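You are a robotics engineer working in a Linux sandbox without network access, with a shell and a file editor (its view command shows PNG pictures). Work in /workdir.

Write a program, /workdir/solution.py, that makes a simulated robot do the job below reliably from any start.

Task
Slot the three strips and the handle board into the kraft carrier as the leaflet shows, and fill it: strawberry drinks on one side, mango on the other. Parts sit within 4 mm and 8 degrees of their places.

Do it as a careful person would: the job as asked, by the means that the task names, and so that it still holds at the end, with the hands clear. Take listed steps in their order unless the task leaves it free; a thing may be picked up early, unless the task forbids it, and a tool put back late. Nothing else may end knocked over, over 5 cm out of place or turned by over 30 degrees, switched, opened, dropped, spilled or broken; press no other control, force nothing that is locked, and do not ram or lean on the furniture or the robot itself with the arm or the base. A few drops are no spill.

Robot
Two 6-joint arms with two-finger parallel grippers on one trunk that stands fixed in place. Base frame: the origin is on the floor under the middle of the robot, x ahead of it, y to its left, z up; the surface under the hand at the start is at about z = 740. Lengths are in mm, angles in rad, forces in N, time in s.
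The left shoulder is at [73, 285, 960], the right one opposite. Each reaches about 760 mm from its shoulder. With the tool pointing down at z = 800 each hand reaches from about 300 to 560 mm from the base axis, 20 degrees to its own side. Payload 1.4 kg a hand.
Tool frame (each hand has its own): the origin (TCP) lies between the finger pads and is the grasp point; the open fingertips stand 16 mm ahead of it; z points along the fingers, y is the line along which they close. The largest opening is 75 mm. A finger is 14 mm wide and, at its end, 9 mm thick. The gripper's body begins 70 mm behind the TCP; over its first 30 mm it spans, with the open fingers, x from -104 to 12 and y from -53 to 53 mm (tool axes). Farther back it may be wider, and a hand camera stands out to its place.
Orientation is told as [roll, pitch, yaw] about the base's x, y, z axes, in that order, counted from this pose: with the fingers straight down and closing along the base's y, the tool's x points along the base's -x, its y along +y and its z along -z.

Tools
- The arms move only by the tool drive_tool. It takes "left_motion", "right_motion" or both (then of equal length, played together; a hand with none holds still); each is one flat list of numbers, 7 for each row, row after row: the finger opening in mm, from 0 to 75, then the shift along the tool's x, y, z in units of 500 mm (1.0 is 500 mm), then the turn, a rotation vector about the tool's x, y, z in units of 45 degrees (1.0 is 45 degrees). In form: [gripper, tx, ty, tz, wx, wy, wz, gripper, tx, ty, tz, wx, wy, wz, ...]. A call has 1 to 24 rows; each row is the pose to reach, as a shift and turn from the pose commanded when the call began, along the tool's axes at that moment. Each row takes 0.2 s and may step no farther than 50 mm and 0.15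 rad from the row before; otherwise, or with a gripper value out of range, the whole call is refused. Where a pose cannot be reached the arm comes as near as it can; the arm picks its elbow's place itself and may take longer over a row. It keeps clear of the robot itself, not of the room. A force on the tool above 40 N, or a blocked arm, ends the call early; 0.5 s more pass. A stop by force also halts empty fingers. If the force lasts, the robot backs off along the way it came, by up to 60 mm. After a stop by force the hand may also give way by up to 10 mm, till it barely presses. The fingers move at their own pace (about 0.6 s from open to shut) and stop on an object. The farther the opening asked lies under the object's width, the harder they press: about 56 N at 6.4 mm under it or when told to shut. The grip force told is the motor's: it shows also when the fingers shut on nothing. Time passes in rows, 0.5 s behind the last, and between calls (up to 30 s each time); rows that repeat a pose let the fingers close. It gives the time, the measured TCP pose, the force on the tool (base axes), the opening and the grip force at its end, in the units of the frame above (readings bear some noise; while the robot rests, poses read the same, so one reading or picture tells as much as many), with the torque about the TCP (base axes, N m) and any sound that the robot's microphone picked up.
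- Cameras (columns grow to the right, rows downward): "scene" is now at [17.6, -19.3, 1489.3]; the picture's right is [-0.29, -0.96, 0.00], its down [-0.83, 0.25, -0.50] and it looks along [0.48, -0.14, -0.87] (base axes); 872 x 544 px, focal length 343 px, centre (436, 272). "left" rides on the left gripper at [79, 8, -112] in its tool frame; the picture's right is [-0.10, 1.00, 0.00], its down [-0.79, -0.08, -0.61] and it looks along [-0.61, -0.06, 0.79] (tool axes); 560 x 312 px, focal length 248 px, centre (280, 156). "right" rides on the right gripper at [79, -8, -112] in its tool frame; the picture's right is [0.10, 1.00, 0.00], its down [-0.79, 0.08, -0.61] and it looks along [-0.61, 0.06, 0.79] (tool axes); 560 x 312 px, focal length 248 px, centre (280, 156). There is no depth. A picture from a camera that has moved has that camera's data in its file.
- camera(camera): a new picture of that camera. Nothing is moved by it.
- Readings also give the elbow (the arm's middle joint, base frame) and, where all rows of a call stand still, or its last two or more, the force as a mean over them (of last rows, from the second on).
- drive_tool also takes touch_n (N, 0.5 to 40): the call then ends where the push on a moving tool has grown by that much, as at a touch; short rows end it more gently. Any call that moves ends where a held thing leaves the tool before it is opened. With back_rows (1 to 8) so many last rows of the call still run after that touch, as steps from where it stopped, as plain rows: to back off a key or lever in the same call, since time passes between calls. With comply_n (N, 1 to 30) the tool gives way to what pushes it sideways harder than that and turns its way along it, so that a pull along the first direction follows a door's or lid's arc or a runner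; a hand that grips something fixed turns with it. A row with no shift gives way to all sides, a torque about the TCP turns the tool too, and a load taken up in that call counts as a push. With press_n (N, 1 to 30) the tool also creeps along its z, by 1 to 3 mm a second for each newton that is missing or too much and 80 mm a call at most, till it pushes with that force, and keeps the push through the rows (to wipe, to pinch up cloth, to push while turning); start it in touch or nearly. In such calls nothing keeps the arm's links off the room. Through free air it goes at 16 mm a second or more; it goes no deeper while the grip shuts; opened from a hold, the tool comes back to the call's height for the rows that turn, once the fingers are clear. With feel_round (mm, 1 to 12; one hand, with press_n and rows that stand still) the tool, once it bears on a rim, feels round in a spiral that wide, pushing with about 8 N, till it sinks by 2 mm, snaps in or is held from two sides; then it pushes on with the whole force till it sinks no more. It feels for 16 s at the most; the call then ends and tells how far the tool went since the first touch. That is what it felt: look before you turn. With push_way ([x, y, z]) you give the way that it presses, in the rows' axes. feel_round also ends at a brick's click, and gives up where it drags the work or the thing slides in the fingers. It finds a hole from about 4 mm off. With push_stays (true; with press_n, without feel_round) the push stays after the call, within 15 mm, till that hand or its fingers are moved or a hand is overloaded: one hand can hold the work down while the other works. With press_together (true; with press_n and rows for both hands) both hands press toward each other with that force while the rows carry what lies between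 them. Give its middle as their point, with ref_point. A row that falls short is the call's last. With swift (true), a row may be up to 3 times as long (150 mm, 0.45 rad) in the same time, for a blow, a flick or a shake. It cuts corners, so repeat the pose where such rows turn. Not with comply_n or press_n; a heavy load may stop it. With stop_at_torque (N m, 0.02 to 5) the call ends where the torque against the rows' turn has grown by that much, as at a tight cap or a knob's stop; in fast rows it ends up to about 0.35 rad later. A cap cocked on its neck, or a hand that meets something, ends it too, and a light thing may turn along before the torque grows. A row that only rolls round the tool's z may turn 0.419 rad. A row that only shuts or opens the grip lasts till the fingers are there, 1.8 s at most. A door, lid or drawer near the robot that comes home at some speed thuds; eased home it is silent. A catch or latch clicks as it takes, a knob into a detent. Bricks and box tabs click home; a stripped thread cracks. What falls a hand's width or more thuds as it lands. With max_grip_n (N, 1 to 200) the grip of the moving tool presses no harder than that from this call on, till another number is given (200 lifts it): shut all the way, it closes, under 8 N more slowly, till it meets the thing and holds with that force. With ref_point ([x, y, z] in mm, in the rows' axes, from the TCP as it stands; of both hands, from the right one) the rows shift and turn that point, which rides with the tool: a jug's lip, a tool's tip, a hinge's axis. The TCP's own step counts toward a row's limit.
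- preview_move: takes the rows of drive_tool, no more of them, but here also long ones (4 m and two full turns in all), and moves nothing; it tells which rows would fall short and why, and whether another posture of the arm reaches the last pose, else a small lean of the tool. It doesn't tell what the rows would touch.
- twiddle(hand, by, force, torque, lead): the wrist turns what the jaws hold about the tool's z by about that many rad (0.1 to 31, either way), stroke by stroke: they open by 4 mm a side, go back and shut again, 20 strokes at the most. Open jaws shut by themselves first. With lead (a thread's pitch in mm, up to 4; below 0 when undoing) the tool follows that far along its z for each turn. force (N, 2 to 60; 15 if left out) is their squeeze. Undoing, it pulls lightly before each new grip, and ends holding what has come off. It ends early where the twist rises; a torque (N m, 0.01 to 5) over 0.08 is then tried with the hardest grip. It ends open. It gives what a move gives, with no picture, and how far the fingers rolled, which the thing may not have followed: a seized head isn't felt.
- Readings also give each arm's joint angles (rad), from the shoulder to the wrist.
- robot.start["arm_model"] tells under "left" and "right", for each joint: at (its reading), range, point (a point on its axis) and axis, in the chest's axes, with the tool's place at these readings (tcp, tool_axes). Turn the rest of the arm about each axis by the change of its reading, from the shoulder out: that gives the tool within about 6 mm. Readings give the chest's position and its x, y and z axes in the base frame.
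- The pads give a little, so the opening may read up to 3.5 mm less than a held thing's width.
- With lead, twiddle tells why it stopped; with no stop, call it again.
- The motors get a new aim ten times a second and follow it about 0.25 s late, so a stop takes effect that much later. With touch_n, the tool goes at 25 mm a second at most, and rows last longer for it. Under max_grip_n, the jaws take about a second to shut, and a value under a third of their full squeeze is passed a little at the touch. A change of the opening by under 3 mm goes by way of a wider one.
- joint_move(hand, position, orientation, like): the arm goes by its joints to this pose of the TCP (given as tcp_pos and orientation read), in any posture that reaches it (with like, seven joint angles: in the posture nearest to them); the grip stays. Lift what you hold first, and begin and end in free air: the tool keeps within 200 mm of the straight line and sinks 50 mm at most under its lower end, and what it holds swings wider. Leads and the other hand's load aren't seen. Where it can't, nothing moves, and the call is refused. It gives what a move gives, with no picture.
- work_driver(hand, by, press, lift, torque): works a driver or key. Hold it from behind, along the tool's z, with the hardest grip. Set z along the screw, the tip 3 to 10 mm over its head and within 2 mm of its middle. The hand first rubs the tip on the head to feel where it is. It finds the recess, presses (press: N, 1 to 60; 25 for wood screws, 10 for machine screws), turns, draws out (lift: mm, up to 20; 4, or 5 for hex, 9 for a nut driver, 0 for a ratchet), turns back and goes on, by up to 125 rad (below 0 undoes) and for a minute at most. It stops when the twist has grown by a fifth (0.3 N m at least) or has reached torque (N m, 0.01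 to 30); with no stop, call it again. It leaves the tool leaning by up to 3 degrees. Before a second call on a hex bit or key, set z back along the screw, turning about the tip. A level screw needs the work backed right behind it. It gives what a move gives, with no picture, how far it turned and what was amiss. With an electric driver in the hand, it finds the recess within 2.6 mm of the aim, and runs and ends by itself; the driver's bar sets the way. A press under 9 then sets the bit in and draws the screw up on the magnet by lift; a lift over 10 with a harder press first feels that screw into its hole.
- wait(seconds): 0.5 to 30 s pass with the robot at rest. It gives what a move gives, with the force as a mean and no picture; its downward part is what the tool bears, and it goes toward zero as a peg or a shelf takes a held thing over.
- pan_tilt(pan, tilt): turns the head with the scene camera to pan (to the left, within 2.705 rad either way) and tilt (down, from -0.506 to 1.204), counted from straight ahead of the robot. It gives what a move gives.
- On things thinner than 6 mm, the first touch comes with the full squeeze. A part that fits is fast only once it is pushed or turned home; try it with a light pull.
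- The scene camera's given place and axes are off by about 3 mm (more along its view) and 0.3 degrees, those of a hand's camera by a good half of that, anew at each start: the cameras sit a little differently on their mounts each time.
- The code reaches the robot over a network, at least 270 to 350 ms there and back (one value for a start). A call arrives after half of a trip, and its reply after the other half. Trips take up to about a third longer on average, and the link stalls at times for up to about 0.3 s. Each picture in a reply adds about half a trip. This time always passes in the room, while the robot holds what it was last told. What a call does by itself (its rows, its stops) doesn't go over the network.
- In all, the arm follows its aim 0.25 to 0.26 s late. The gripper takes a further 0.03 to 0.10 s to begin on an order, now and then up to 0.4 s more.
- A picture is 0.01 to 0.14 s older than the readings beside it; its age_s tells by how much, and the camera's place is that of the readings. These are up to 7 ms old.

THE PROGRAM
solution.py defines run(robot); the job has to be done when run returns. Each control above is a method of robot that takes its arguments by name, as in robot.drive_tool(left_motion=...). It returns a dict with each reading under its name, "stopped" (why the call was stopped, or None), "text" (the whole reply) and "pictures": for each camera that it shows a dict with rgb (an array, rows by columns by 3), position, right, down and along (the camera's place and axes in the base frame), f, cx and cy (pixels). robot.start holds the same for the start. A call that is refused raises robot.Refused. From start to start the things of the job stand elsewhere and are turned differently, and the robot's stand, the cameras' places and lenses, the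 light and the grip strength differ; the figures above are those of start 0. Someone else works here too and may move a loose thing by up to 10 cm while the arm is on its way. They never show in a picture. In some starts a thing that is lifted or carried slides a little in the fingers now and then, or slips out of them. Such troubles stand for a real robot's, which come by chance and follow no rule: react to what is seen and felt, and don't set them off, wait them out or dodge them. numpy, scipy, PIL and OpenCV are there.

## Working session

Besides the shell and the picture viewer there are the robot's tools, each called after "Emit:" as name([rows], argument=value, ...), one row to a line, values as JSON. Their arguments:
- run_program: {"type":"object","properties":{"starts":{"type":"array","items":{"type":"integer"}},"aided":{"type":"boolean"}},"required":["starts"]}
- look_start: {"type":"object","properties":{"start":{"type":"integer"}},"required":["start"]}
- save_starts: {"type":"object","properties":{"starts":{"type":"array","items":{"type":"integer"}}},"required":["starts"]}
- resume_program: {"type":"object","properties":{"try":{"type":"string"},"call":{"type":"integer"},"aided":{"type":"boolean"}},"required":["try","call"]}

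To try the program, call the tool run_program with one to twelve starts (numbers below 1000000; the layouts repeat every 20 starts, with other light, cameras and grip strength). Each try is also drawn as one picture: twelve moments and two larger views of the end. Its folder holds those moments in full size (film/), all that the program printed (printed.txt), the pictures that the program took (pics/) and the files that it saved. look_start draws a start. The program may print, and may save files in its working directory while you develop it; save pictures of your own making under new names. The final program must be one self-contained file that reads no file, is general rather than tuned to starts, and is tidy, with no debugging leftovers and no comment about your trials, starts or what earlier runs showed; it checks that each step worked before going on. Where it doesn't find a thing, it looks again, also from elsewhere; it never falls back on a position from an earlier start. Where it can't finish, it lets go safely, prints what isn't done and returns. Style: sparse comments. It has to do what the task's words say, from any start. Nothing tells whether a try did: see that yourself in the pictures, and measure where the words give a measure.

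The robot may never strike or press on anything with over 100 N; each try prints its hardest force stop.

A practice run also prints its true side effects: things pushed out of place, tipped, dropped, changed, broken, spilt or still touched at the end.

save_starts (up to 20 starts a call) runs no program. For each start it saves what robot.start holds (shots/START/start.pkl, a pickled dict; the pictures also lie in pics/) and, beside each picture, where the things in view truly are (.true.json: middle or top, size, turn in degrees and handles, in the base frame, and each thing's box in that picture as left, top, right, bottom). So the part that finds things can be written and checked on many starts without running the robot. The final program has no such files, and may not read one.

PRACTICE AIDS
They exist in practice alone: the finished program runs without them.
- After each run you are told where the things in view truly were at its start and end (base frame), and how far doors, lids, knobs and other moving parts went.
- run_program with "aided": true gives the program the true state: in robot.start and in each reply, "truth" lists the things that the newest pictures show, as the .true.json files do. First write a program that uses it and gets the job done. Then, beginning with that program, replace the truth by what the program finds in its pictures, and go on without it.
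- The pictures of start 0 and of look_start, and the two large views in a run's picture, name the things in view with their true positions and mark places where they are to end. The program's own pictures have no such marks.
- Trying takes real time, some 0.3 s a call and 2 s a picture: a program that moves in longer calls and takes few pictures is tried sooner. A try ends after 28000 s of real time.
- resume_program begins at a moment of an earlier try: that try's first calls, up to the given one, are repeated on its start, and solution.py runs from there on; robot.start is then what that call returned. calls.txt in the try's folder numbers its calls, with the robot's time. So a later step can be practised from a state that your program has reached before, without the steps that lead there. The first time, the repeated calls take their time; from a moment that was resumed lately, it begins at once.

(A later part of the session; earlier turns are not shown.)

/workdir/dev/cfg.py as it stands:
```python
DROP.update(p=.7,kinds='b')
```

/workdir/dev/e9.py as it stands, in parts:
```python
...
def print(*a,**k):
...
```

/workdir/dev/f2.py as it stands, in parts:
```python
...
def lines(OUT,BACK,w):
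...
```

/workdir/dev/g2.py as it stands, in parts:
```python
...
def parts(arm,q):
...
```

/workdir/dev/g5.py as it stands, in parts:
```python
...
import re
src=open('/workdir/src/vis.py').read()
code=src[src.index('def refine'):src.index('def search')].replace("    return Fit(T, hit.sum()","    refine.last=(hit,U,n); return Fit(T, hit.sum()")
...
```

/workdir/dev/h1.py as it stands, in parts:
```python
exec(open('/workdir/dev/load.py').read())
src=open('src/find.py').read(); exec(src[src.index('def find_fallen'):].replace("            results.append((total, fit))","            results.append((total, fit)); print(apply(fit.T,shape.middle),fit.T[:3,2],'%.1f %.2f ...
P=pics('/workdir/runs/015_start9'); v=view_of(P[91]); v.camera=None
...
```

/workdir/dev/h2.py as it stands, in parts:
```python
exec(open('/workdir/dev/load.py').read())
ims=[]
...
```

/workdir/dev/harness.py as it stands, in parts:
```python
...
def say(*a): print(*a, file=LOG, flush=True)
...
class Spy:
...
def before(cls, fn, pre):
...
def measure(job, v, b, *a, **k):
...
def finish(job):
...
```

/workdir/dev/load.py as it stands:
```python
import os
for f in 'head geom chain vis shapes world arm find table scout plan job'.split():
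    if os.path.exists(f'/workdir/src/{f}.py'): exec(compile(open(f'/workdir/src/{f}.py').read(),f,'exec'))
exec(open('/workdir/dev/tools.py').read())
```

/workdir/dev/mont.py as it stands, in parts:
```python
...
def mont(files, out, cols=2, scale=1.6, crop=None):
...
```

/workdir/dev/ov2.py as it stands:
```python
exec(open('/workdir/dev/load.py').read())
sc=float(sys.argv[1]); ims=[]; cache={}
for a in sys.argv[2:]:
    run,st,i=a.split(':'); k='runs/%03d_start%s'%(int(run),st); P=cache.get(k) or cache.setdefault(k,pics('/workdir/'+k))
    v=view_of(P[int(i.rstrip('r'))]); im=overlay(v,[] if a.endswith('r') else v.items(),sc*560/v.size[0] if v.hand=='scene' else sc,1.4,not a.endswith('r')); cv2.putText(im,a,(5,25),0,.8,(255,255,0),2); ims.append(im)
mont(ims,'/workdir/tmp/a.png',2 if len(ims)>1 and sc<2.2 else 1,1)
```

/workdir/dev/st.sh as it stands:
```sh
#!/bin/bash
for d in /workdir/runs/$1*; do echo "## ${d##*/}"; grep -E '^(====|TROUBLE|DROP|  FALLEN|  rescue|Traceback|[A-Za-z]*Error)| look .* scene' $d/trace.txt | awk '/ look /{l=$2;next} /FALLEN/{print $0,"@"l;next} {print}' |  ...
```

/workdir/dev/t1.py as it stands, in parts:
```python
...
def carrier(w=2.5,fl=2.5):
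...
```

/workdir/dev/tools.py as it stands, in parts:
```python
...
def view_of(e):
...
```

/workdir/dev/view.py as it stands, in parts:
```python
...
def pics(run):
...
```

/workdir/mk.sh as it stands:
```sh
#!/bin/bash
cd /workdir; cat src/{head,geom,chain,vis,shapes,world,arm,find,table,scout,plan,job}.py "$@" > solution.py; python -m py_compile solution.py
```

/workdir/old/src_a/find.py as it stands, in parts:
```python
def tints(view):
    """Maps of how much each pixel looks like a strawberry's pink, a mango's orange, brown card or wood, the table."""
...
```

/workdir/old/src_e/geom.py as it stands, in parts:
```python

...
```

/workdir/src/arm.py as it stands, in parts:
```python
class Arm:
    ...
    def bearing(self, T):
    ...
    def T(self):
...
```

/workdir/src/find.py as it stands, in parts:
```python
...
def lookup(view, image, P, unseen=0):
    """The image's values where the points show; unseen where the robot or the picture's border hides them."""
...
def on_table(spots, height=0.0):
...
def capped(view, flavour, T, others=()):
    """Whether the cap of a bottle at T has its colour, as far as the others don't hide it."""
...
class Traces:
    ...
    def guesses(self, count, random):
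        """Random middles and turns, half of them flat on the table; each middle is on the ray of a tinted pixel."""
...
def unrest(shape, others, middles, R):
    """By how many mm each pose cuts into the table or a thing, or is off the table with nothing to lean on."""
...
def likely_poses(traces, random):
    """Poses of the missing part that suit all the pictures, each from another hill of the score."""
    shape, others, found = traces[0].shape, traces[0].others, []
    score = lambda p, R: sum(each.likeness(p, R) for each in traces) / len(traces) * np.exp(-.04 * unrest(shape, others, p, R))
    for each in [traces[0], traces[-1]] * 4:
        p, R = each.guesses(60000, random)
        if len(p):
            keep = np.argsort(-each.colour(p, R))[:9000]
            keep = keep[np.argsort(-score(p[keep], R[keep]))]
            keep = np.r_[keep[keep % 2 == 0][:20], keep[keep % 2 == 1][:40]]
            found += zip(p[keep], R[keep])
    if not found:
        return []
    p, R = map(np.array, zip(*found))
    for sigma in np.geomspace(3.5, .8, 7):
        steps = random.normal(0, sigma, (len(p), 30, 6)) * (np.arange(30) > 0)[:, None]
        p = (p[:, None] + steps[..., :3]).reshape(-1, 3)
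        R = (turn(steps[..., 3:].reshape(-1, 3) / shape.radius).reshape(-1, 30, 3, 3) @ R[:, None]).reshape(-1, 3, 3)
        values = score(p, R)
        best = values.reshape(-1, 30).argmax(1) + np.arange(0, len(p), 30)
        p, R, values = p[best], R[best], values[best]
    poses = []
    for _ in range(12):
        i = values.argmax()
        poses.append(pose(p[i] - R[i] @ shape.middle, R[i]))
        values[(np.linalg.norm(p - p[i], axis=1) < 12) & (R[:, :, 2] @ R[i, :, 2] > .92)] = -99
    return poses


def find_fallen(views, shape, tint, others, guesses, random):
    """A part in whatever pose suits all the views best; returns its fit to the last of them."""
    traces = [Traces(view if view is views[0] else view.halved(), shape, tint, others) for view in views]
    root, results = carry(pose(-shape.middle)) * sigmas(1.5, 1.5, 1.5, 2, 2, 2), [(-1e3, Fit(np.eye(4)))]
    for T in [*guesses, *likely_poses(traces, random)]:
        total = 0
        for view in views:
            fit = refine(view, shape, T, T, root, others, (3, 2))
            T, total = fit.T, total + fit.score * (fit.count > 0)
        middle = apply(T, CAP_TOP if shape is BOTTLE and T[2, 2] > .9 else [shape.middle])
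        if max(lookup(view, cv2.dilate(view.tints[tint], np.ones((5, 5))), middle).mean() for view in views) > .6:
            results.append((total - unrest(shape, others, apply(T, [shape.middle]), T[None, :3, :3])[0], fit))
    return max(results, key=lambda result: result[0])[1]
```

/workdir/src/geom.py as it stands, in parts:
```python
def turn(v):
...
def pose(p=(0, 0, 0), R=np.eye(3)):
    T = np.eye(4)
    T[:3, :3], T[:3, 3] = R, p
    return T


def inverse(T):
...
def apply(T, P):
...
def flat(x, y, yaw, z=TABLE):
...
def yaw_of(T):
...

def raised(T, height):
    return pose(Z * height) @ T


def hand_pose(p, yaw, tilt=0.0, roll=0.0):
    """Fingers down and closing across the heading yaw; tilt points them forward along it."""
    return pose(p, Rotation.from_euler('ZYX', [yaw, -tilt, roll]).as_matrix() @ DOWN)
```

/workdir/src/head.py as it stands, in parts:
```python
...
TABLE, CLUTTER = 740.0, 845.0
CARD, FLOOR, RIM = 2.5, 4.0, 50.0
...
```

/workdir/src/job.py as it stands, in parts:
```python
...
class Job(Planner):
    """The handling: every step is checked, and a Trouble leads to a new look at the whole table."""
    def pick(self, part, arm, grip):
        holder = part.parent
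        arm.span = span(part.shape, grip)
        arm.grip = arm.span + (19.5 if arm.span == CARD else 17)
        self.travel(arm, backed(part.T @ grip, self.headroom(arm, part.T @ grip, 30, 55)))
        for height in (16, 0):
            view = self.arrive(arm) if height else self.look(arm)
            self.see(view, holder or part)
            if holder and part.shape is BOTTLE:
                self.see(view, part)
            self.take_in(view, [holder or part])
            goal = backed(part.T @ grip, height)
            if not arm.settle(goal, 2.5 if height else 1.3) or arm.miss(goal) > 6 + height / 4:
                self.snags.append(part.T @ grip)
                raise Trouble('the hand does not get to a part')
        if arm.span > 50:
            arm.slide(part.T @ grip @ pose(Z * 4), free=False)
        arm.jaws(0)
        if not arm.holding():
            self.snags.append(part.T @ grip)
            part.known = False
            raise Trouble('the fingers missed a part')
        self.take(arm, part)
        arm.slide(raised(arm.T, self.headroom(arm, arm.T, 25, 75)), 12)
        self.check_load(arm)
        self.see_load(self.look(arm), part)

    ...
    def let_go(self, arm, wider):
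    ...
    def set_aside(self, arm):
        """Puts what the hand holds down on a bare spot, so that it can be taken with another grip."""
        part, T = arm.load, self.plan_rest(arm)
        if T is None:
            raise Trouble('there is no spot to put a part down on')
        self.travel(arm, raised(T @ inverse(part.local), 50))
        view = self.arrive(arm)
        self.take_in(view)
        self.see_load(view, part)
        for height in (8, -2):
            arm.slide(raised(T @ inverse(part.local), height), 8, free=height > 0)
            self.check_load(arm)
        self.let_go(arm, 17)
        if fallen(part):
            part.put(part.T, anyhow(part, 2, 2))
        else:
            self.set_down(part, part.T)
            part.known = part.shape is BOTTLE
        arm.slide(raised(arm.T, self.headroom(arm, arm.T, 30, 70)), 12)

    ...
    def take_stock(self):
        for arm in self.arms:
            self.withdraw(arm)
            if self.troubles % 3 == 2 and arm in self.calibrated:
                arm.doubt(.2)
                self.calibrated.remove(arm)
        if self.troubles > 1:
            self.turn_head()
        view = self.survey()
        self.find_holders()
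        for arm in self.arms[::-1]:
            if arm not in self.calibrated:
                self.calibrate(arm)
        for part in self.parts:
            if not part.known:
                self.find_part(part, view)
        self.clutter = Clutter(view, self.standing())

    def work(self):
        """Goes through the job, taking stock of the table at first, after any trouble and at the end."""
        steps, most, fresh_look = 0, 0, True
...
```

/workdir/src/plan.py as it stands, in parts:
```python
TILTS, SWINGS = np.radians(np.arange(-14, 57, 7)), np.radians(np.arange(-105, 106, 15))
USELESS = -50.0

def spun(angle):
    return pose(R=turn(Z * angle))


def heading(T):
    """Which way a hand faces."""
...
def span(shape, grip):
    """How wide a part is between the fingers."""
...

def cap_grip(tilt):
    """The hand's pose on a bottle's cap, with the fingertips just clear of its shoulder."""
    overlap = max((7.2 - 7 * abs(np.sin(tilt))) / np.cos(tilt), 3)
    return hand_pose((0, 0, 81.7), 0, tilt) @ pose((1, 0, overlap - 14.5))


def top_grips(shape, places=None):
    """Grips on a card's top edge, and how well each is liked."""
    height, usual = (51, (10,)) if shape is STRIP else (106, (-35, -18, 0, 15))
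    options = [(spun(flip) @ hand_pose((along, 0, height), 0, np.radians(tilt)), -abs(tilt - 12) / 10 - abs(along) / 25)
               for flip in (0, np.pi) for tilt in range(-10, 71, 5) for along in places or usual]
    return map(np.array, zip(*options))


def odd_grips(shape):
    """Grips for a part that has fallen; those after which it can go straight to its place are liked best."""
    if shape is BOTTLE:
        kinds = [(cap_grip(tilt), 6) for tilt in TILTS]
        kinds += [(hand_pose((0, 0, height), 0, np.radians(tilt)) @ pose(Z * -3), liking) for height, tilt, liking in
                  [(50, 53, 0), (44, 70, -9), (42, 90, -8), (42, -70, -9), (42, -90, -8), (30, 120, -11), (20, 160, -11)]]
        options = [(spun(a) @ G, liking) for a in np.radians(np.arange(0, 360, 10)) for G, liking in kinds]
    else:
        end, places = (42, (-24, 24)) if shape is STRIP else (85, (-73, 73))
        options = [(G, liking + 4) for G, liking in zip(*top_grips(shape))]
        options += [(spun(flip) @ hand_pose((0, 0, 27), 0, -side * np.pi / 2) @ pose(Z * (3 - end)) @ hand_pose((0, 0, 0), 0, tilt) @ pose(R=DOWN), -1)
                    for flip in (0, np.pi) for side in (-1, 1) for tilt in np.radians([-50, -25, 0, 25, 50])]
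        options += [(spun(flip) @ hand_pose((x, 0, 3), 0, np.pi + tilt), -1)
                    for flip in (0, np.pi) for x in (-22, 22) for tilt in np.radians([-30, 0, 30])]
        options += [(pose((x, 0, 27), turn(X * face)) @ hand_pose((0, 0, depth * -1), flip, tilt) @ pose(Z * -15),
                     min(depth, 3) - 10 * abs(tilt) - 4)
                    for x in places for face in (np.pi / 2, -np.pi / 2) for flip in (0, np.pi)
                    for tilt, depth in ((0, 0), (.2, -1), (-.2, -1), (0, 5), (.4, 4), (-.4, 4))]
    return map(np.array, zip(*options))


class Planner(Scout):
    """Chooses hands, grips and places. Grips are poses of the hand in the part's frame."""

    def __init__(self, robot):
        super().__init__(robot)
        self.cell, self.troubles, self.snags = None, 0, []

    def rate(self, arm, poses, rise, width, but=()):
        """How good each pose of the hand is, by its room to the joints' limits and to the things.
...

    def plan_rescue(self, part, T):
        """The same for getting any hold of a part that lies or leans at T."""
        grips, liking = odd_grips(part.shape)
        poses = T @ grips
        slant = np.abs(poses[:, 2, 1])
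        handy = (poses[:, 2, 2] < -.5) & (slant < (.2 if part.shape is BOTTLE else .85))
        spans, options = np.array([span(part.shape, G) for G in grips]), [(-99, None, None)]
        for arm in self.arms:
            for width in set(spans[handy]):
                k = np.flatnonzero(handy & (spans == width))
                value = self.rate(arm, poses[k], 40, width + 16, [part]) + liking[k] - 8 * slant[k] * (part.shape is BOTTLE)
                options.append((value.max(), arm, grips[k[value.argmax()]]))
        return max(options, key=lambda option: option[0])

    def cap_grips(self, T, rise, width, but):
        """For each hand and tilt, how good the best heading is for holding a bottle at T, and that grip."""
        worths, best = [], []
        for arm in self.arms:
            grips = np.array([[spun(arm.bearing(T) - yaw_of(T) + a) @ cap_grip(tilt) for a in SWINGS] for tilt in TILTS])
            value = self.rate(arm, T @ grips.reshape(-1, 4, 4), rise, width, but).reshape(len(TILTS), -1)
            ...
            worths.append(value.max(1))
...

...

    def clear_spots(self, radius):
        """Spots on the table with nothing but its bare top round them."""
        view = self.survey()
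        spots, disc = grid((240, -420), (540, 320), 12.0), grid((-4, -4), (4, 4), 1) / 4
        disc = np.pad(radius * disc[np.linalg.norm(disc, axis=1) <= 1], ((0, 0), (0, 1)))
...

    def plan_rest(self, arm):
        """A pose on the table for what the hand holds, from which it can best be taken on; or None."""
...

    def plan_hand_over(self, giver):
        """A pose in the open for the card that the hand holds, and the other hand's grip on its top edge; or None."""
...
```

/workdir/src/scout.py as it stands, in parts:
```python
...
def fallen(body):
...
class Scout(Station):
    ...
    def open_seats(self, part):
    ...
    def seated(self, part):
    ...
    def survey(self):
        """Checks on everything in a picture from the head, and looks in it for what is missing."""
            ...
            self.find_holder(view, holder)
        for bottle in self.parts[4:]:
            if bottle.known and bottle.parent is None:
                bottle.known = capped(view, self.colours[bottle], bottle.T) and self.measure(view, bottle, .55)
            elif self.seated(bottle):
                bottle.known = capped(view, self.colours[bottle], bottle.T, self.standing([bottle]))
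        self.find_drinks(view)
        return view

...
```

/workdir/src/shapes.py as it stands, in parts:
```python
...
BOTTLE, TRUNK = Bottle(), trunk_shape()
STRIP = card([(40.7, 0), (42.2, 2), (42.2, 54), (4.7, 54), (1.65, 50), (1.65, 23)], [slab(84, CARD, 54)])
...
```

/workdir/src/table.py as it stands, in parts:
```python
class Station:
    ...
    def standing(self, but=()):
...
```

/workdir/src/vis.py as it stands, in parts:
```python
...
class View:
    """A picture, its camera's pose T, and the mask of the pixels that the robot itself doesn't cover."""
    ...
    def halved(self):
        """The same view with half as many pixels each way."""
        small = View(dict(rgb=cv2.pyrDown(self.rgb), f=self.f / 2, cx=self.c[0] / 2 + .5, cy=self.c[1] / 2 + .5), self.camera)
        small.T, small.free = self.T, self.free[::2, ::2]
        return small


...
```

```bash
cd /workdir; grep CHECKPOINT runs/024_start25/trace.txt | awk '{print $2,$6}' | tr '\n' ';'; python - <<'E'
def sub(p,a,b,n=1):
    s=open(p).read(); assert s.count(a)>=1,(p,a); open(p,'w').write(s.replace(a,b))
sub('src/geom.py','''    T = np.eye(4)
    T[:3, :3], T[:3, 3] = R, p
    return T
''','''    T = np.zeros((np.shape(p)[:-1] or np.shape(R)[:-2]) + (4, 4))
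    T[..., :3, :3], T[..., :3, 3], T[..., 3, 3] = R, p, 1
    return T


def vector(x, y, z):
    return np.stack(np.broadcast_arrays(x, y, z), -1)
''')
sub('src/geom.py',"Rotation.from_euler('ZYX', [yaw, -tilt, roll])","Rotation.from_euler('ZYX', vector(yaw, -tilt, roll))")
sub('src/geom.py','''def raised(T, height):
    return pose(Z * height) @ T
''','''def raised(T, height):
    return pose(vector(0, 0, height)) @ T


def spun(angle):
    return pose(R=turn(vector(0, 0, angle)))
''')
sub('src/plan.py','''def spun(angle):
    return pose(R=turn(Z * angle))


''','')
s=open('src/plan.py').read()
a=s.index('def cap_grip(tilt)'); b=s.index('class Planner')
s=s[:a]+'''def cap_grip(tilt):
    """The hand's pose on a bottle's cap, with the fingertips just clear of its shoulder."""
    overlap = np.maximum((7.2 - 7 * np.abs(np.sin(tilt))) / np.cos(tilt), 3)
    return hand_pose((0, 0, 81.7), 0, tilt) @ pose(vector(1, 0, overlap - 14.5))


def top_grips(shape, places=None):
    """Grips on a card's top edge, and how well each is liked."""
    height, usual = (51, (10,)) if shape is STRIP else (106, (-35, -18, 0, 15))
    flip, tilt, along = np.reshape(np.meshgrid((0, np.pi), np.arange(-10, 71, 5), places or usual), (3, -1))
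    return spun(flip) @ hand_pose(vector(along, 0, height), 0, np.radians(tilt)), -abs(tilt - 12) / 10 - abs(along) / 25


def bottle_holds(draw):
    """Random grips on a bottle's cap, from which it can go straight to its place, and round its body."""
    yield spun(draw(0, 2 * np.pi)) @ cap_grip(draw(TILTS[0], TILTS[-1])), 6
    yield spun(draw(0, 2 * np.pi)) @ hand_pose(Z * 50, 0, draw(.87, 1.0)) @ pose(Z * -3), -2
    for _ in range(3):
        height, tilt, back = draw(8, 56), draw(.7, 2.5), draw(3, 9)
        grips = spun(draw(0, 2 * np.pi)) @ hand_pose(vector(0, 0, height), 0, tilt * np.sign(draw(-1, 1)))
        yield grips @ pose(vector(0, 0, -back)), -6 - abs(height - 40) / 7 - 3 * abs(tilt - np.pi / 2) - back / 2


def card_holds(shape, draw):
    """Random pinches of a card's top, ends and foot, and grips across it for when it lies flat."""
    end, flip = shape.lines[..., 0].max(), lambda: spun(np.pi * (draw(0, 1) < .5))
    grips, liking = top_grips(shape, (-24, -12, 0, 12, 24))
    yield grips, liking + 6
    side = np.sign(draw(-1, 1))
    yield flip() @ hand_pose(vector(side * (end - 3), 0, draw(14, 40)), 0, draw(-.9, .9) - side * np.pi / 2), -1
    yield flip() @ hand_pose(vector(draw(-30, 30), 0, 3), 0, np.pi + draw(-.6, .6)), -1
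    along, tilt, depth = draw(14, 34) if shape is STRIP else draw(68, 77), draw(-.3, .5), np.maximum(draw(-10, 6), -.5)
    across = pose(vector(along * side, 0, 27), turn(X * np.pi / 2)) @ hand_pose(vector(0, 0, -depth), 0) @ flip()
    grips = flip() @ across @ pose(vector(0, 0, -5 * abs(tilt)), turn(vector(0, -tilt, 0))) @ pose(Z * -15)
    yield grips, np.minimum(depth, 3) - 10 * abs(tilt) - 4


'''+s[b:]
a=s.index('    def plan_rescue('); b=s.index('    def cap_grips(')
s=s[:a]+'''    def plan_rescue(self, part, T, least=USELESS):
        """The same for getting any hold of a part that lies or leans at T, with grips liked at least so well."""
        draw = lambda low, high: self.random.uniform(low, high, 2000 if part.shape is BOTTLE else 300)
        options = [(-99, None, None)]
        for grips, liking in bottle_holds(draw) if part.shape is BOTTLE else card_holds(part.shape, draw):
            poses = T @ grips
            slant = np.abs(poses[:, 2, 1])
            liking = liking - (12 if part.shape is BOTTLE else 2) * slant
            k = np.flatnonzero((poses[:, 2, 2] < -.5) & (slant < (.38 if part.shape is BOTTLE else .85)) & (liking > least))
            for arm in self.arms if len(k) else ():
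                value = self.rate(arm, poses[k], 40, opening(span(part.shape, grips[0])), [part]) + liking[k]
                options.append((value.max(), arm, grips[k[value.argmax()]]))
        return max(options, key=lambda option: option[0])

'''+s[b:]
s=s.replace('''def cap_grip(tilt):''','''def opening(width):
    """How far the fingers open on their way to a part that is so wide."""
    return width + (19.5 if width == CARD else 13 if 30 < width < 50 else 17)


def cap_grip(tilt):''')
s=s.replace("np.array([[spun(arm.bearing(T) - yaw_of(T) + a) @ cap_grip(tilt) for a in SWINGS] for tilt in TILTS])","spun(arm.bearing(T) - yaw_of(T) + SWINGS) @ cap_grip(TILTS)[:, None]")
open('src/plan.py','w').write(s)
sub('src/job.py',"arm.grip = arm.span + (19.5 if arm.span == CARD else 17)","arm.grip = opening(arm.span)")
E
cat > dev/q3.py <<'E'
exec(open('dev/load.py').read())
r=np.random.default_rng(0); draw=lambda a,b: r.uniform(a,b,4)
for G,l in card_holds(STRIP,draw):
    print('--')
    for g in G[:4]: print('tcp',g[:3,3],'z',g[:3,2],'y',g[:3,1],'tip',apply(g,Z*14.5),span(STRIP,g))
E
python dev/q3.py; python dev/q1.py 4 12 40
```

```text
11 21;19 24;37 29;51 31;71 37;83 39;112 52;124 55;151 66;163 71;174 96;196 125;211 130;227 186;236 189;257 273;267 277;283 284;292 286;301 298;309 299;328 311;337 316;359 324;367 327;379 368;390 371;400 379;409 380;430 389;441 391;457 397;470 400;485 446;496 448;514 460;523 485;537 511;545 535;553 556;567 580;575 603;595 665;608 687;--
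tcp [-24.   0.  51.] z [-0.17  0.   -0.98] y [0. 1. 0.] tip [-26.52   0.    36.72] 2.5
tcp [-12.   0.  51.] z [-0.17  0.   -0.98] y [0. 1. 0.] tip [-14.52   0.    36.72] 2.5
tcp [ 0.  0. 51.] z [-0.17  0.   -0.98] y [0. 1. 0.] tip [-2.52  0.   36.72] 2.5
tcp [12.  0. 51.] z [-0.17  0.   -0.98] y [0. 1. 0.] tip [ 9.48  0.   36.72] 2.5
--
tcp [39.2   0.   28.13] z [-0.8  0.  -0.6] y [0. 1. 0.] tip [27.6   0.   19.44] 2.5
tcp [-39.2    0.    38.31] z [ 0.67  0.   -0.74] y [0. 1. 0.] tip [-29.52   0.    27.52] 2.5
tcp [-39.2    0.    35.21] z [0.92 0.   0.4 ] y [0. 1. 0.] tip [-25.92   0.    41.04] 2.5
tcp [-39.2    0.    14.07] z [ 0.83  0.   -0.55] y [0. 1. 0.] tip [-27.1    0.     6.08] 2.5
--
tcp [-28.3   0.    3. ] z [-0.14  0.    0.99] y [0. 1. 0.] tip [-30.3    0.    17.36] 2.5
tcp [-22.54   0.     3.  ] z [0.14 0.   0.99] y [0. 1. 0.] tip [-20.53   0.    17.36] 2.5
tcp [-10.24   0.     3.  ] z [ 0.56 -0.    0.83] y [-0. -1.  0.] tip [-2.09  0.   14.99] 2.5
tcp [-8.83  0.    3.  ] z [ 0.55 -0.    0.84] y [-0. -1.  0.] tip [-0.92  0.   15.15] 2.5
--
tcp [-30.57  16.18  27.  ] z [ 0.19 -0.98 -0.  ] y [-0. -0.  1.] tip [-27.81   1.95  27.  ] 54.0
tcp [-22.9  -11.58  27.  ] z [-0.27  0.96 -0.  ] y [ 0. -0. -1.] tip [-26.87   2.36  27.  ] 54.0
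tcp [29.57 10.55 27.  ] z [-0.12 -0.99 -0.  ] y [-0. -0.  1.] tip [27.83 -3.85 27.  ] 54.0
tcp [-22.56 -15.74  27.  ] z [ 0.05  1.   -0.  ] y [ 0. -0. -1.] tip [-21.8   -1.26  27.  ] 54.0
10 [ 575. -356.  759.] [-1.  -0.3] leaflet x 474 carrier [314. -85.]
12 [ 216. -362.  759.] [-0.4  0.9] leaflet x 482 carrier [261. -89.]
14 [ 271. -407.  759.] [-1.   0.2] leaflet x 480 carrier [ 309. -100.]
15 [ 283. -223.  759.] [ 0.6 -0.8] leaflet x 470 carrier [291. -92.]
3 [224. -11. 759.] [-0.2  1. ] leaflet x 472 carrier [306.  44.]
7 [ 510. -313.  759.] [-0.9  0.4] leaflet x 468 carrier [320. -19.]
none 0.15 direct 0.10 1.7 s each
```

```bash
cd /workdir; python - <<'E'
def sub(p,a,b,n=1):
    s=open(p).read(); assert s.count(a)>=1,(p,a); open(p,'w').write(s.replace(a,b))
sub('src/find.py','''        if max(lookup(view, cv2.dilate(view.tints[tint], np.ones((5, 5))), middle).mean() for view in views) > .6:
            results.append((total - unrest(shape, others, apply(T, [shape.middle]), T[None, :3, :3])[0], fit))
''','''        tinted = max(lookup(view, cv2.dilate(view.tints[tint], np.ones((5, 5))), middle).mean() for view in views)
        strain = unrest(shape, others, apply(T, [shape.middle]), T[None, :3, :3])[0]
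        if tinted > .6 and strain < (9 if len(views) > 1 else 20):
            results.append((total - strain - .12 * (T[2, 3] - shape.depth(T[None, :3, :3])[0] - TABLE), fit))
''')
sub('src/find.py',"for each in [traces[0], traces[-1]] * 4:\n        p, R = each.guesses(60000, random)","for each in [traces[0], traces[-1]] * 3:\n        p, R = each.guesses(40000, random)")
sub('src/find.py',"[:9000]","[:5000]")
sub('src/find.py',"keep[keep % 2 == 0][:20], keep[keep % 2 == 1][:40]","keep[keep % 2 == 0][:12], keep[keep % 2 == 1][:30]")
sub('src/scout.py','''        for bottle in self.parts[4:]:
            if bottle.known and bottle.parent is None:
                bottle.known = capped(view, self.colours[bottle], bottle.T) and self.measure(view, bottle, .55)
            elif self.seated(bottle):
                bottle.known = capped(view, self.colours[bottle], bottle.T, self.standing([bottle]))
''','''        for part in self.parts:
            loose = part.parent in (None, self.carrier) and not self.seated(part)
            if part.known and part.shape is BOTTLE and not fallen(part) and part.parent not in self.arms:
                part.known = capped(view, self.colours[part], part.T, [] if loose else self.standing([part]))
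            if part.known and loose:
                part.known = bool(self.measure(view, part, .55))
''')
s=open('src/plan.py').read()
a=s.index('    def plan_rest('); b=s.index('    def plan_hand_over(')
s=s[:a]+'''    def onward(self, part, T, cells):
        """How well a part could be taken on from the pose T; cells tells how each cap grip suits the carrier."""
        if T[2, 2] < .9:
            return self.plan_rescue(part, T, -4 if part.shape is BOTTLE else USELESS)[0]
        return 30 + (self.cap_grips(T, 50, 42, [part])[0] + cells).max() if part.shape is BOTTLE else -15

    def plan_rest(self, arm):
        """A pose on the table for what the hand holds, from which it can best be taken on; or None."""
        part, grip, options, cells = arm.load, inverse(arm.load.local), [(-200, None)], np.full(2 * len(TILTS), -20)
        if part.shape is BOTTLE:
            rests = [pose(R=turn(Y * a)) @ spun(-heading(grip)) for a in (0, np.pi / 2, -np.pi / 2)]
            for cell in self.open_seats(part):
                cells = np.maximum(cells, self.cap_grips(self.carrier.T @ cell, 70, 34, [part])[0])
        else:
            rests = [pose(R=turn(X * a)) for a in (0, np.pi / 2, -np.pi / 2)]
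        view = self.survey()
        for rest in rests:
            spots = self.clear_spots(view, 28 if part.shape is BOTTLE and rest[2, 2] > .9 else part.shape.radius)
            if (rest @ grip)[2, 2] > -.4 or not len(spots):
                continue
            rest = pose(np.r_[-apply(rest, part.shape.middle)[:2], part.shape.depth(rest[None, :3, :3])]) @ rest
            spots = self.random.choice(spots, 1200)
            poses = pose(on_table(spots)) @ spun(self.random.uniform(-np.pi, np.pi, len(spots))) @ rest
            value = self.rate(arm, raised(poses, 2) @ grip, 50, opening(arm.span), [part])
            value -= np.linalg.norm(spots - (350, 0), axis=1) / 150
            options += [(value[k] + self.onward(part, poses[k], cells), poses[k])
                        for k in np.argsort(-value)[:150:5] if value[k] > USELESS]
        return max(options, key=lambda option: option[0])[1]

'''+s[b:]
s=s.replace('''    def clear_spots(self, radius):
        """Spots on the table with nothing but its bare top round them."""
        view = self.survey()
''','''    def clear_spots(self, view, radius):
        """Spots on the table with nothing but its bare top round them."""
''')
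open('src/plan.py','w').write(s)
sub('src/job.py',"        self.let_go(arm, 17)\n        if fallen(part):","        self.let_go(arm, opening(arm.span) - arm.span)\n        if fallen(part):")
E
cat > dev/h3.py <<'E'
exec(open('/workdir/dev/load.py').read())
for d in sorted(glob.glob('/workdir/runs/%s*'%sys.argv[1])):
    P=pics(d); F=pickle.load(open(d+'/falls.pkl','rb'))
    for n,f in enumerate(F):
        if sys.argv[2:] and n not in eval(sys.argv[2]): continue
        views=[view_of(P[i]) for i in f['looks']]
        for v,T in zip(views,f['Ts']): v.T=T
        sh=globals()[f['shape']]; others=[(globals()[k],T) for k,T in f['others']]; t0=time.time()
        fit=find_fallen(views,sh,f['tint'],others,f['guesses'],np.random.default_rng(0)); m=apply(fit.T,sh.middle)
        want={'BOTTLE':f['tint'],'STRIP':'cross strip','BOARD':'handle board'}[f['shape']]
        tr=[t for i in f['looks'] for t in P[i]['truth'] or [] if t['name'].startswith(want)]; t=min(tr,key=lambda t:np.linalg.norm(m-t['centre'])) if tr else dict(centre=[0,0,0],tilt=0)
        print(n,f['shape'],f['tint'][:1],f['looks'],m.round(),'%.2f/%d'%(fit.share,fit.count),'off',(m-t['centre']).round(),'tilt',t['tilt'],'%.0fs'%(time.time()-t0),flush=True)
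E
python dev/h3.py 024 'range(30)'
```

```text
0 BOTTLE s [49] [ 498. -273.  759.] 0.84/23 off [11.  1.  0.] tilt 90 5sTraceback (most recent call last):
  File "/workdir/dev/h3.py", line 9, in <module>
    fit=find_fallen(views,sh,f['tint'],others,f['guesses'],np.random.default_rng(0)); m=apply(fit.T,sh.middle)
  File "find", line 266, in find_fallen
  File "vis", line 174, in halved
  File "vis", line 74, in __init__
  File "vis", line 66, in camera_pose
KeyError: 'right'
```

```bash
cd /workdir; python - <<'E'
def sub(p,a,b,n=1):
    s=open(p).read(); assert s.count(a)>=1,(p,a); open(p,'w').write(s.replace(a,b))
sub('src/vis.py','''        small = View(dict(rgb=cv2.pyrDown(self.rgb), f=self.f / 2, cx=self.c[0] / 2 + .5, cy=self.c[1] / 2 + .5), self.camera)
        small.T, small.free = self.T, self.free[::2, ::2]
''','''        small = View(dict(rgb=cv2.pyrDown(self.rgb), f=self.f / 2, cx=self.c[0] / 2 + .5, cy=self.c[1] / 2 + .5), self)
        small.free = self.free[::2, ::2]
''')
E
python dev/h3.py 024 'range(30)'
```

```text
0 BOTTLE s [49] [ 498. -273.  759.] 0.84/23 off [11.  1.  0.] tilt 90 4s
1 BOTTLE s [49, 50] [ 498. -274.  759.] 0.93/78 off [11.  0. -0.] tilt 90 6s
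2 BOTTLE s [53] [ 498. -273.  760.] 0.93/27 off [11.  1.  1.] tilt 90 5s
3 BOTTLE s [53, 56] [ 497. -273.  759.] 0.87/77 off [10.  1.  0.] tilt 90 6s
4 BOTTLE s [61] [ 497. -273.  762.] 0.84/27 off [10.  1.  3.] tilt 90 4s
5 BOTTLE s [61, 62] [ 498. -273.  759.] 0.91/80 off [11.  1. -0.] tilt 90 5s
6 BOTTLE s [61] [ 467. -253.  807.] 0.83/33 off [-20.  21.  48.] tilt 90 5s
7 BOTTLE s [61, 63] [ 477. -257.  793.] 0.25/72 off [-10.  17.  34.] tilt 90 6s
8 BOTTLE s [61, 63, 64] [ 480. -253.  788.] 0.26/70 off [-7. 21. 29.] tilt 90 7s
9 BOTTLE s [69] [ 381. -211.  758.] 0.95/28 off [11.  1. -1.] tilt 90 5s
10 BOTTLE s [69, 70] [ 380. -211.  760.] 0.91/53 off [10.  1.  1.] tilt 90 6s
11 BOTTLE s [69] [ 498. -272.  760.] 0.91/27 off [11.  2.  1.] tilt 90 4s
12 BOTTLE s [69, 71] [ 498. -273.  759.] 0.88/68 off [11.  1.  0.] tilt 90 6s
13 BOTTLE s [69] [ 361. -201.  796.] 0.87/34 off [-9. 11. 37.] tilt 90 5s
14 BOTTLE s [69, 72] [ 361. -202.  796.] 0.29/84 off [-9. 10. 37.] tilt 90 6s
15 BOTTLE s [69, 72, 73] [ 355. -199.  806.] 0.17/44 off [-15.  13.  47.] tilt 90 8s
16 BOTTLE s [69, 72, 73, 74] [ 359. -203.  795.] 0.37/56 off [-11.   9.  36.] tilt 90 8s
17 BOTTLE s [108] [ 380. -211.  760.] 0.92/32 off [10.  1.  1.] tilt 90 4s
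18 BOTTLE s [108, 109] [ 380. -211.  760.] 0.91/77 off [10.  1.  1.] tilt 90 5s
19 BOTTLE s [108] [ 355. -198.  807.] 0.79/35 off [-15.  14.  48.] tilt 90 5s
20 BOTTLE s [108, 110] [ 356. -197.  807.] 0.16/87 off [-14.  15.  48.] tilt 90 5s
21 BOTTLE s [136] [384. -17. 845.] 0.42/41 off [-6. -5. 59.] tilt 0 4s
22 BOTTLE s [136, 137] [385. -18. 844.] 0.12/83 off [-5. -6. 58.] tilt 0 6s
23 BOTTLE m [136] [522. -97. 785.] 0.75/34 off [-3.  9. 26.] tilt 90 5s
24 BOTTLE m [136, 138] [ 534. -103.  761.] 0.82/72 off [9. 3. 2.] tilt 90 6s
25 BOTTLE m [136, 138, 139] [ 534. -103.  760.] 0.89/77 off [9. 3. 1.] tilt 90 8s
26 BOTTLE m [149] [ 526. -106.  763.] 0.74/27 off [ 1. -0.  4.] tilt 90 5s
27 BOTTLE m [149, 150] [ 534. -103.  760.] 0.65/78 off [9. 3. 1.] tilt 90 6s
28 BOTTLE m [151] [531. -97. 775.] 0.71/32 off [ 6.  9. 16.] tilt 90 5s
29 BOTTLE m [151, 154] [ 527. -107.  762.] 0.48/76 off [ 2. -1.  3.] tilt 90 6s
```

```bash
cd /workdir; cat > dev/e9.py <<'E'
class Enough(Exception): pass
def _enough(j):
    if sum(map(j.seated,j.parts))>=globals().get('STOP',99) or j.troubles>=globals().get('MOST',5): raise Enough
before(Job,'advance',_enough); before(Job,'take_stock',_enough)
def run(robot):
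    job=Job(Spy(robot))
    try:
        job.work()
    except Enough: pass
    except Exception as e:
        say(traceback.format_exc()); print('CRASH',repr(e)[:100])
    print('seated',sum(map(job.seated,job.parts)),'cpu %.0f'%time.process_time()); finish(job)
E
echo "DROP.update(p=1,kinds='SB',phases=('travel',),most=1); STOP=1; MOST=4" > dev/cfg.py; ./mk.sh dev/harness.py dev/drop.py dev/cfg.py dev/e9.py
```

```text
(no output)
```

Emit:
run_program(starts=[27], aided=true)

```text
start 27: the program ran to its end; ended at 441 s after 87 calls; force stops 0; side effects: none; picture: runs/025_start27/film.png
truly, at the start (base frame, mm): kraft drinks carrier middle [320.0, -19.0, 765.0], turned -91.0 degrees; cross strip middle [270.0, 135.0, 771.0], turned -90.0 degrees; cross strip middle [315.0, 135.0, 771.0], turned -90.0 degrees; cross strip middle [360.0, 135.0, 771.0], turned -90.0 degrees; handle board middle [437.0, 80.0, 798.0], turned -90.0 degrees; strawberry drink middle [223.0, -109.0, 782.0], turned -74.0 degrees; strawberry drink middle [316.0, -300.0, 782.0], turned -25.0 degrees; strawberry drink middle [245.0, -193.0, 782.0], turned 112.0 degrees; strawberry drink middle [384.0, -352.0, 782.0], turned -175.0 degrees; mango drink middle [417.0, -78.0, 782.0], turned -116.0 degrees; mango drink middle [469.0, -308.0, 782.0], turned -31.0 degrees; mango drink middle [325.0, -214.0, 782.0], turned -76.0 degrees; mango drink middle [387.0, -215.0, 782.0], turned -177.0 degrees; double-sided tape roll middle [295.0, -425.0, 752.0], turned -90.0 degrees; narrow hub middle [415.0, -450.0, 793.0], turned -90.0 degrees; leaflet middle [565.0, -37.0, 873.0], turned -93.0 degrees
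truly, at the end (base frame, mm): kraft drinks carrier middle [320.0, -19.0, 765.0], turned -91.0 degrees; cross strip middle [323.0, 32.0, 796.0], turned -13.0 degrees; cross strip middle [315.0, 135.0, 771.0], turned -90.0 degrees; cross strip middle [360.0, 135.0, 771.0], turned -90.0 degrees; handle board middle [437.0, 80.0, 798.0], turned -90.0 degrees; strawberry drink middle [223.0, -109.0, 782.0], turned -74.0 degrees; strawberry drink middle [316.0, -300.0, 782.0], turned -25.0 degrees; strawberry drink middle [245.0, -193.0, 782.0], turned 112.0 degrees; strawberry drink middle [384.0, -352.0, 782.0], turned -175.0 degrees; mango drink middle [417.0, -78.0, 782.0], turned -116.0 degrees; mango drink middle [469.0, -308.0, 782.0], turned -31.0 degrees; mango drink middle [325.0, -214.0, 782.0], turned -76.0 degrees; mango drink middle [387.0, -215.0, 782.0], turned -177.0 degrees; double-sided tape roll middle [295.0, -425.0, 752.0], turned -90.0 degrees; narrow hub middle [415.0, -450.0, 793.0], turned -90.0 degrees; tape dispenser middle [324.0, -590.0, 785.0], turned -90.0 degrees
truly, parts that move: door lever turns from 0 (shut) to 40 (open) degrees: -0 at the start, -0 to -0 on the way, -0 at the end
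inject travel call 21
Looking again: a part slipped out of the fingers
Looking again: the next part is not to be seen, or out of reach
Looking again: a thing is not where it was
Looking again: the next part is not to be seen, or out of reach
seated 0 cpu 228
```

```bash
cd /workdir; dev/st.sh 025
```

```text
## 025_start27
DROP (('travel'), 0.713576510730321) 12 18
 FALLEN STRIP brown 1 [388.9 266.3 743.1] axis [-0. 1. 0.1] 0.46/32 truth off 137 cpu 16 @6
 FALLEN STRIP brown 2 [315.8 24.5 770.8] axis [ 0. -0. 1.] 0.00/0 truth off 27 cpu 13 @6
 FALLEN STRIP brown 3 [263.8 137. 771.6] axis [0. 0. 1.] 0.00/0 truth off 51 cpu 11 @6
 FALLEN STRIP brown 4 [264.2 136. 770.6] axis [-0.1 -0. 1. ] 0.26/44 truth off 51 cpu 11 @6
 FALLEN STRIP brown 5 [710.7 407.1 752.9] axis [-0.5 0.9 0. ] 0.00/0 truth off 444 cpu 12 @6
 FALLEN STRIP brown 1 [635.9 374.1 764.5] axis [ 0.4 -0.9 0. ] 0.34/28 truth off 365 cpu 11 @12
 FALLEN STRIP brown 2 [658.6 386.6 752.7] axis [-0.5 0.9 -0.1] 0.00/0 truth off 391 cpu 8 @12
 FALLEN STRIP brown 3 [387.1 270. 742.3] axis [-0. 1. 0.] 0.36/16 truth off 141 cpu 11 @12
 FALLEN STRIP brown 4 [386.7 269.1 742.7] axis [0. 1. 0.] 0.00/0 truth off 140 cpu 10 @12
 FALLEN STRIP brown 5 [416.1 207. 768.5] axis [ 1. -0.1 0.1] 0.47/29 truth off 91 cpu 11 @12
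 rescue 7.5 left [-24.7 11.1 27. ]
 FALLEN STRIP brown 1 [386.6 269.1 748.1] axis [ 0. 1. -0.1] 0.46/32 truth off 139 cpu 10 @20
 FALLEN STRIP brown 2 [650. 387.4 759.6] axis [ 0.5 -0.9 0. ] 0.00/0 truth off 385 cpu 8 @20
 FALLEN STRIP brown 3 [ 413.7 -377.4 771.4] axis [-0.4 -0.2 0.9] 0.72/7 truth off 420 cpu 11 @20
 FALLEN STRIP brown 4 [661.9 393.9 751.8] axis [ 0.5 -0.9 0. ] 0.00/0 truth off 398 cpu 17 @20
 FALLEN STRIP brown 5 [369.9 289.5 741.9] axis [1. 0.1 0. ] 0.26/60 truth off 158 cpu 12 @20
```

```bash
cd /workdir; python dev/ov2.py 1.6 25:27:5 25:27:6r 25:27:7 25:27:8 25:27:10 25:27:18; python - <<'E'
exec(open('/workdir/dev/load.py').read())
P=pics('/workdir/runs/025_start27'); print([t for t in P[6]['truth'] if 'strip' in t['name']][0])
E
```

```text
{'name': 'cross strip', 'centre': [323.0, 32.0, 796.0], 'size': [84.0, 3.0, 54.0], 'yaw': -13.0, 'tilt': 34, 'foot_top_z': [750.0, 841.0]}
```

View /workdir/tmp/a.png

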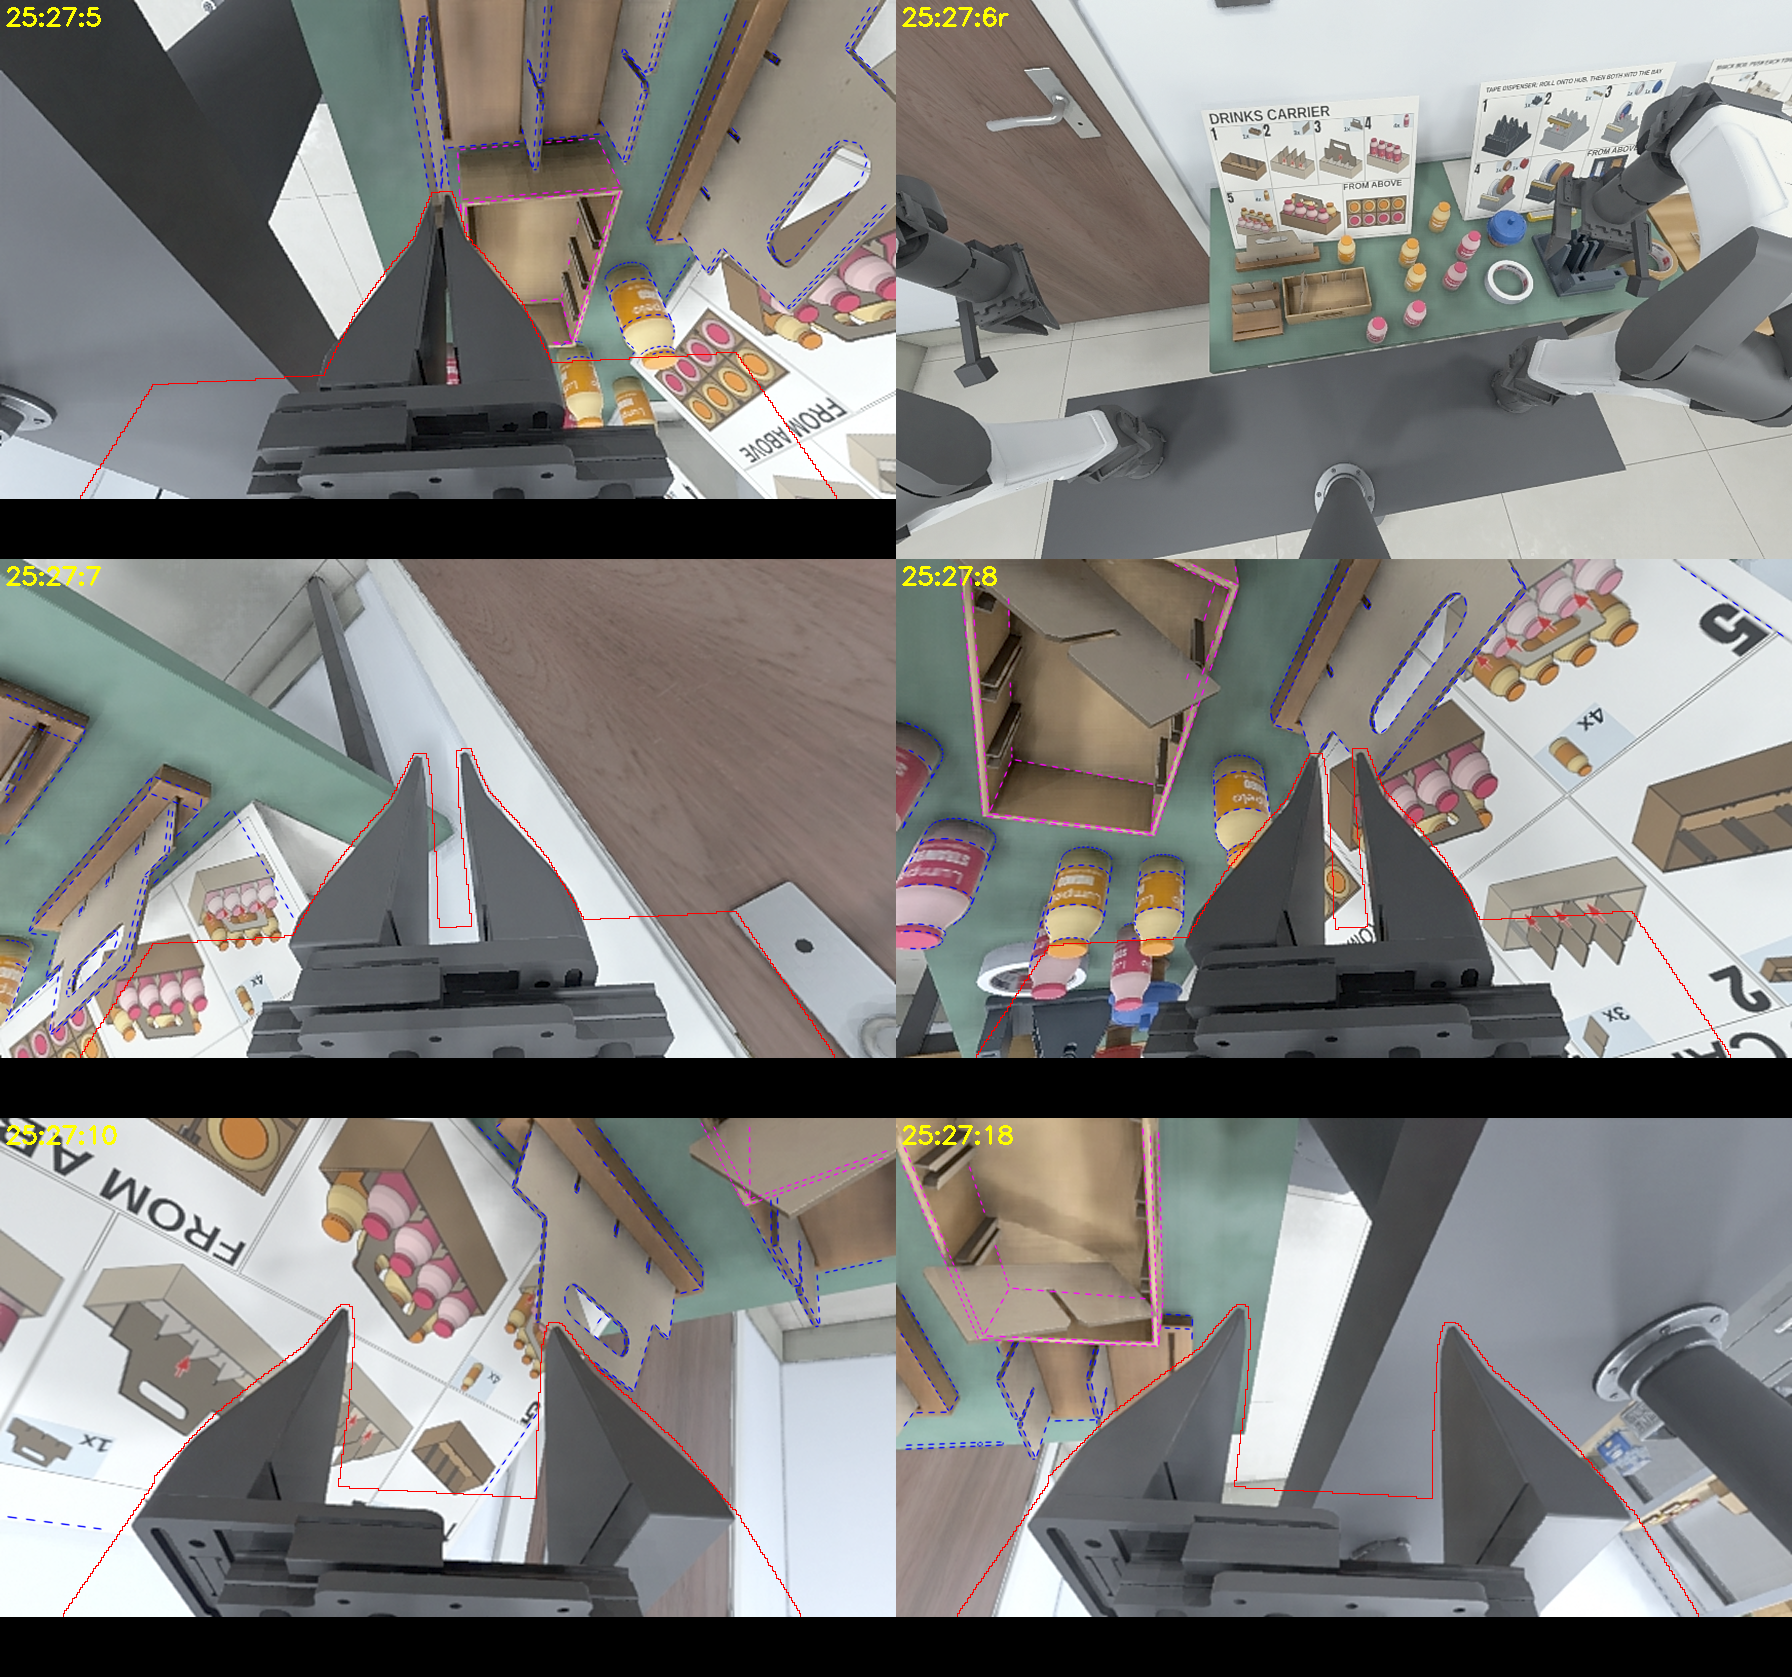

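```bash
cd /workdir; python - <<'E'
import cv2; print(cv2.__version__, hasattr(cv2,'createLineSegmentDetector'))
exec(open('/workdir/dev/load.py').read())
P=pics('/workdir/runs/025_start27'); ims=[]
for i in (8,18,6,10):
    v=view_of(P[i]); g=np.clip(v.tone.mean(2)*.75,0,255).astype(np.uint8); t0=time.time()
    L=cv2.createLineSegmentDetector(cv2.LSD_REFINE_STD,1.0,.6,1.0).detect(cv2.GaussianBlur(g,(0,0),.7))[0].reshape(-1,2,2); L=L[np.linalg.norm(L[:,0]-L[:,1],axis=1)>7]; print(len(L),time.time()-t0)
    im=cv2.resize(v.rgb,None,fx=1.7,fy=1.7)
    for a,b in L: cv2.line(im,tuple(np.int32(a*1.7)),tuple(np.int32(b*1.7)),(255,0,0),1)
    ims.append(im[150:680,400:1352] if v.hand=='scene' else im)
mont(ims,'/workdir/tmp/a.png',2,1)
E
```

```text
4.12.0 True
697 0.044304609298706055
382 0.02443718910217285
1197 0.07180666923522949
517 0.027497291564941406
```

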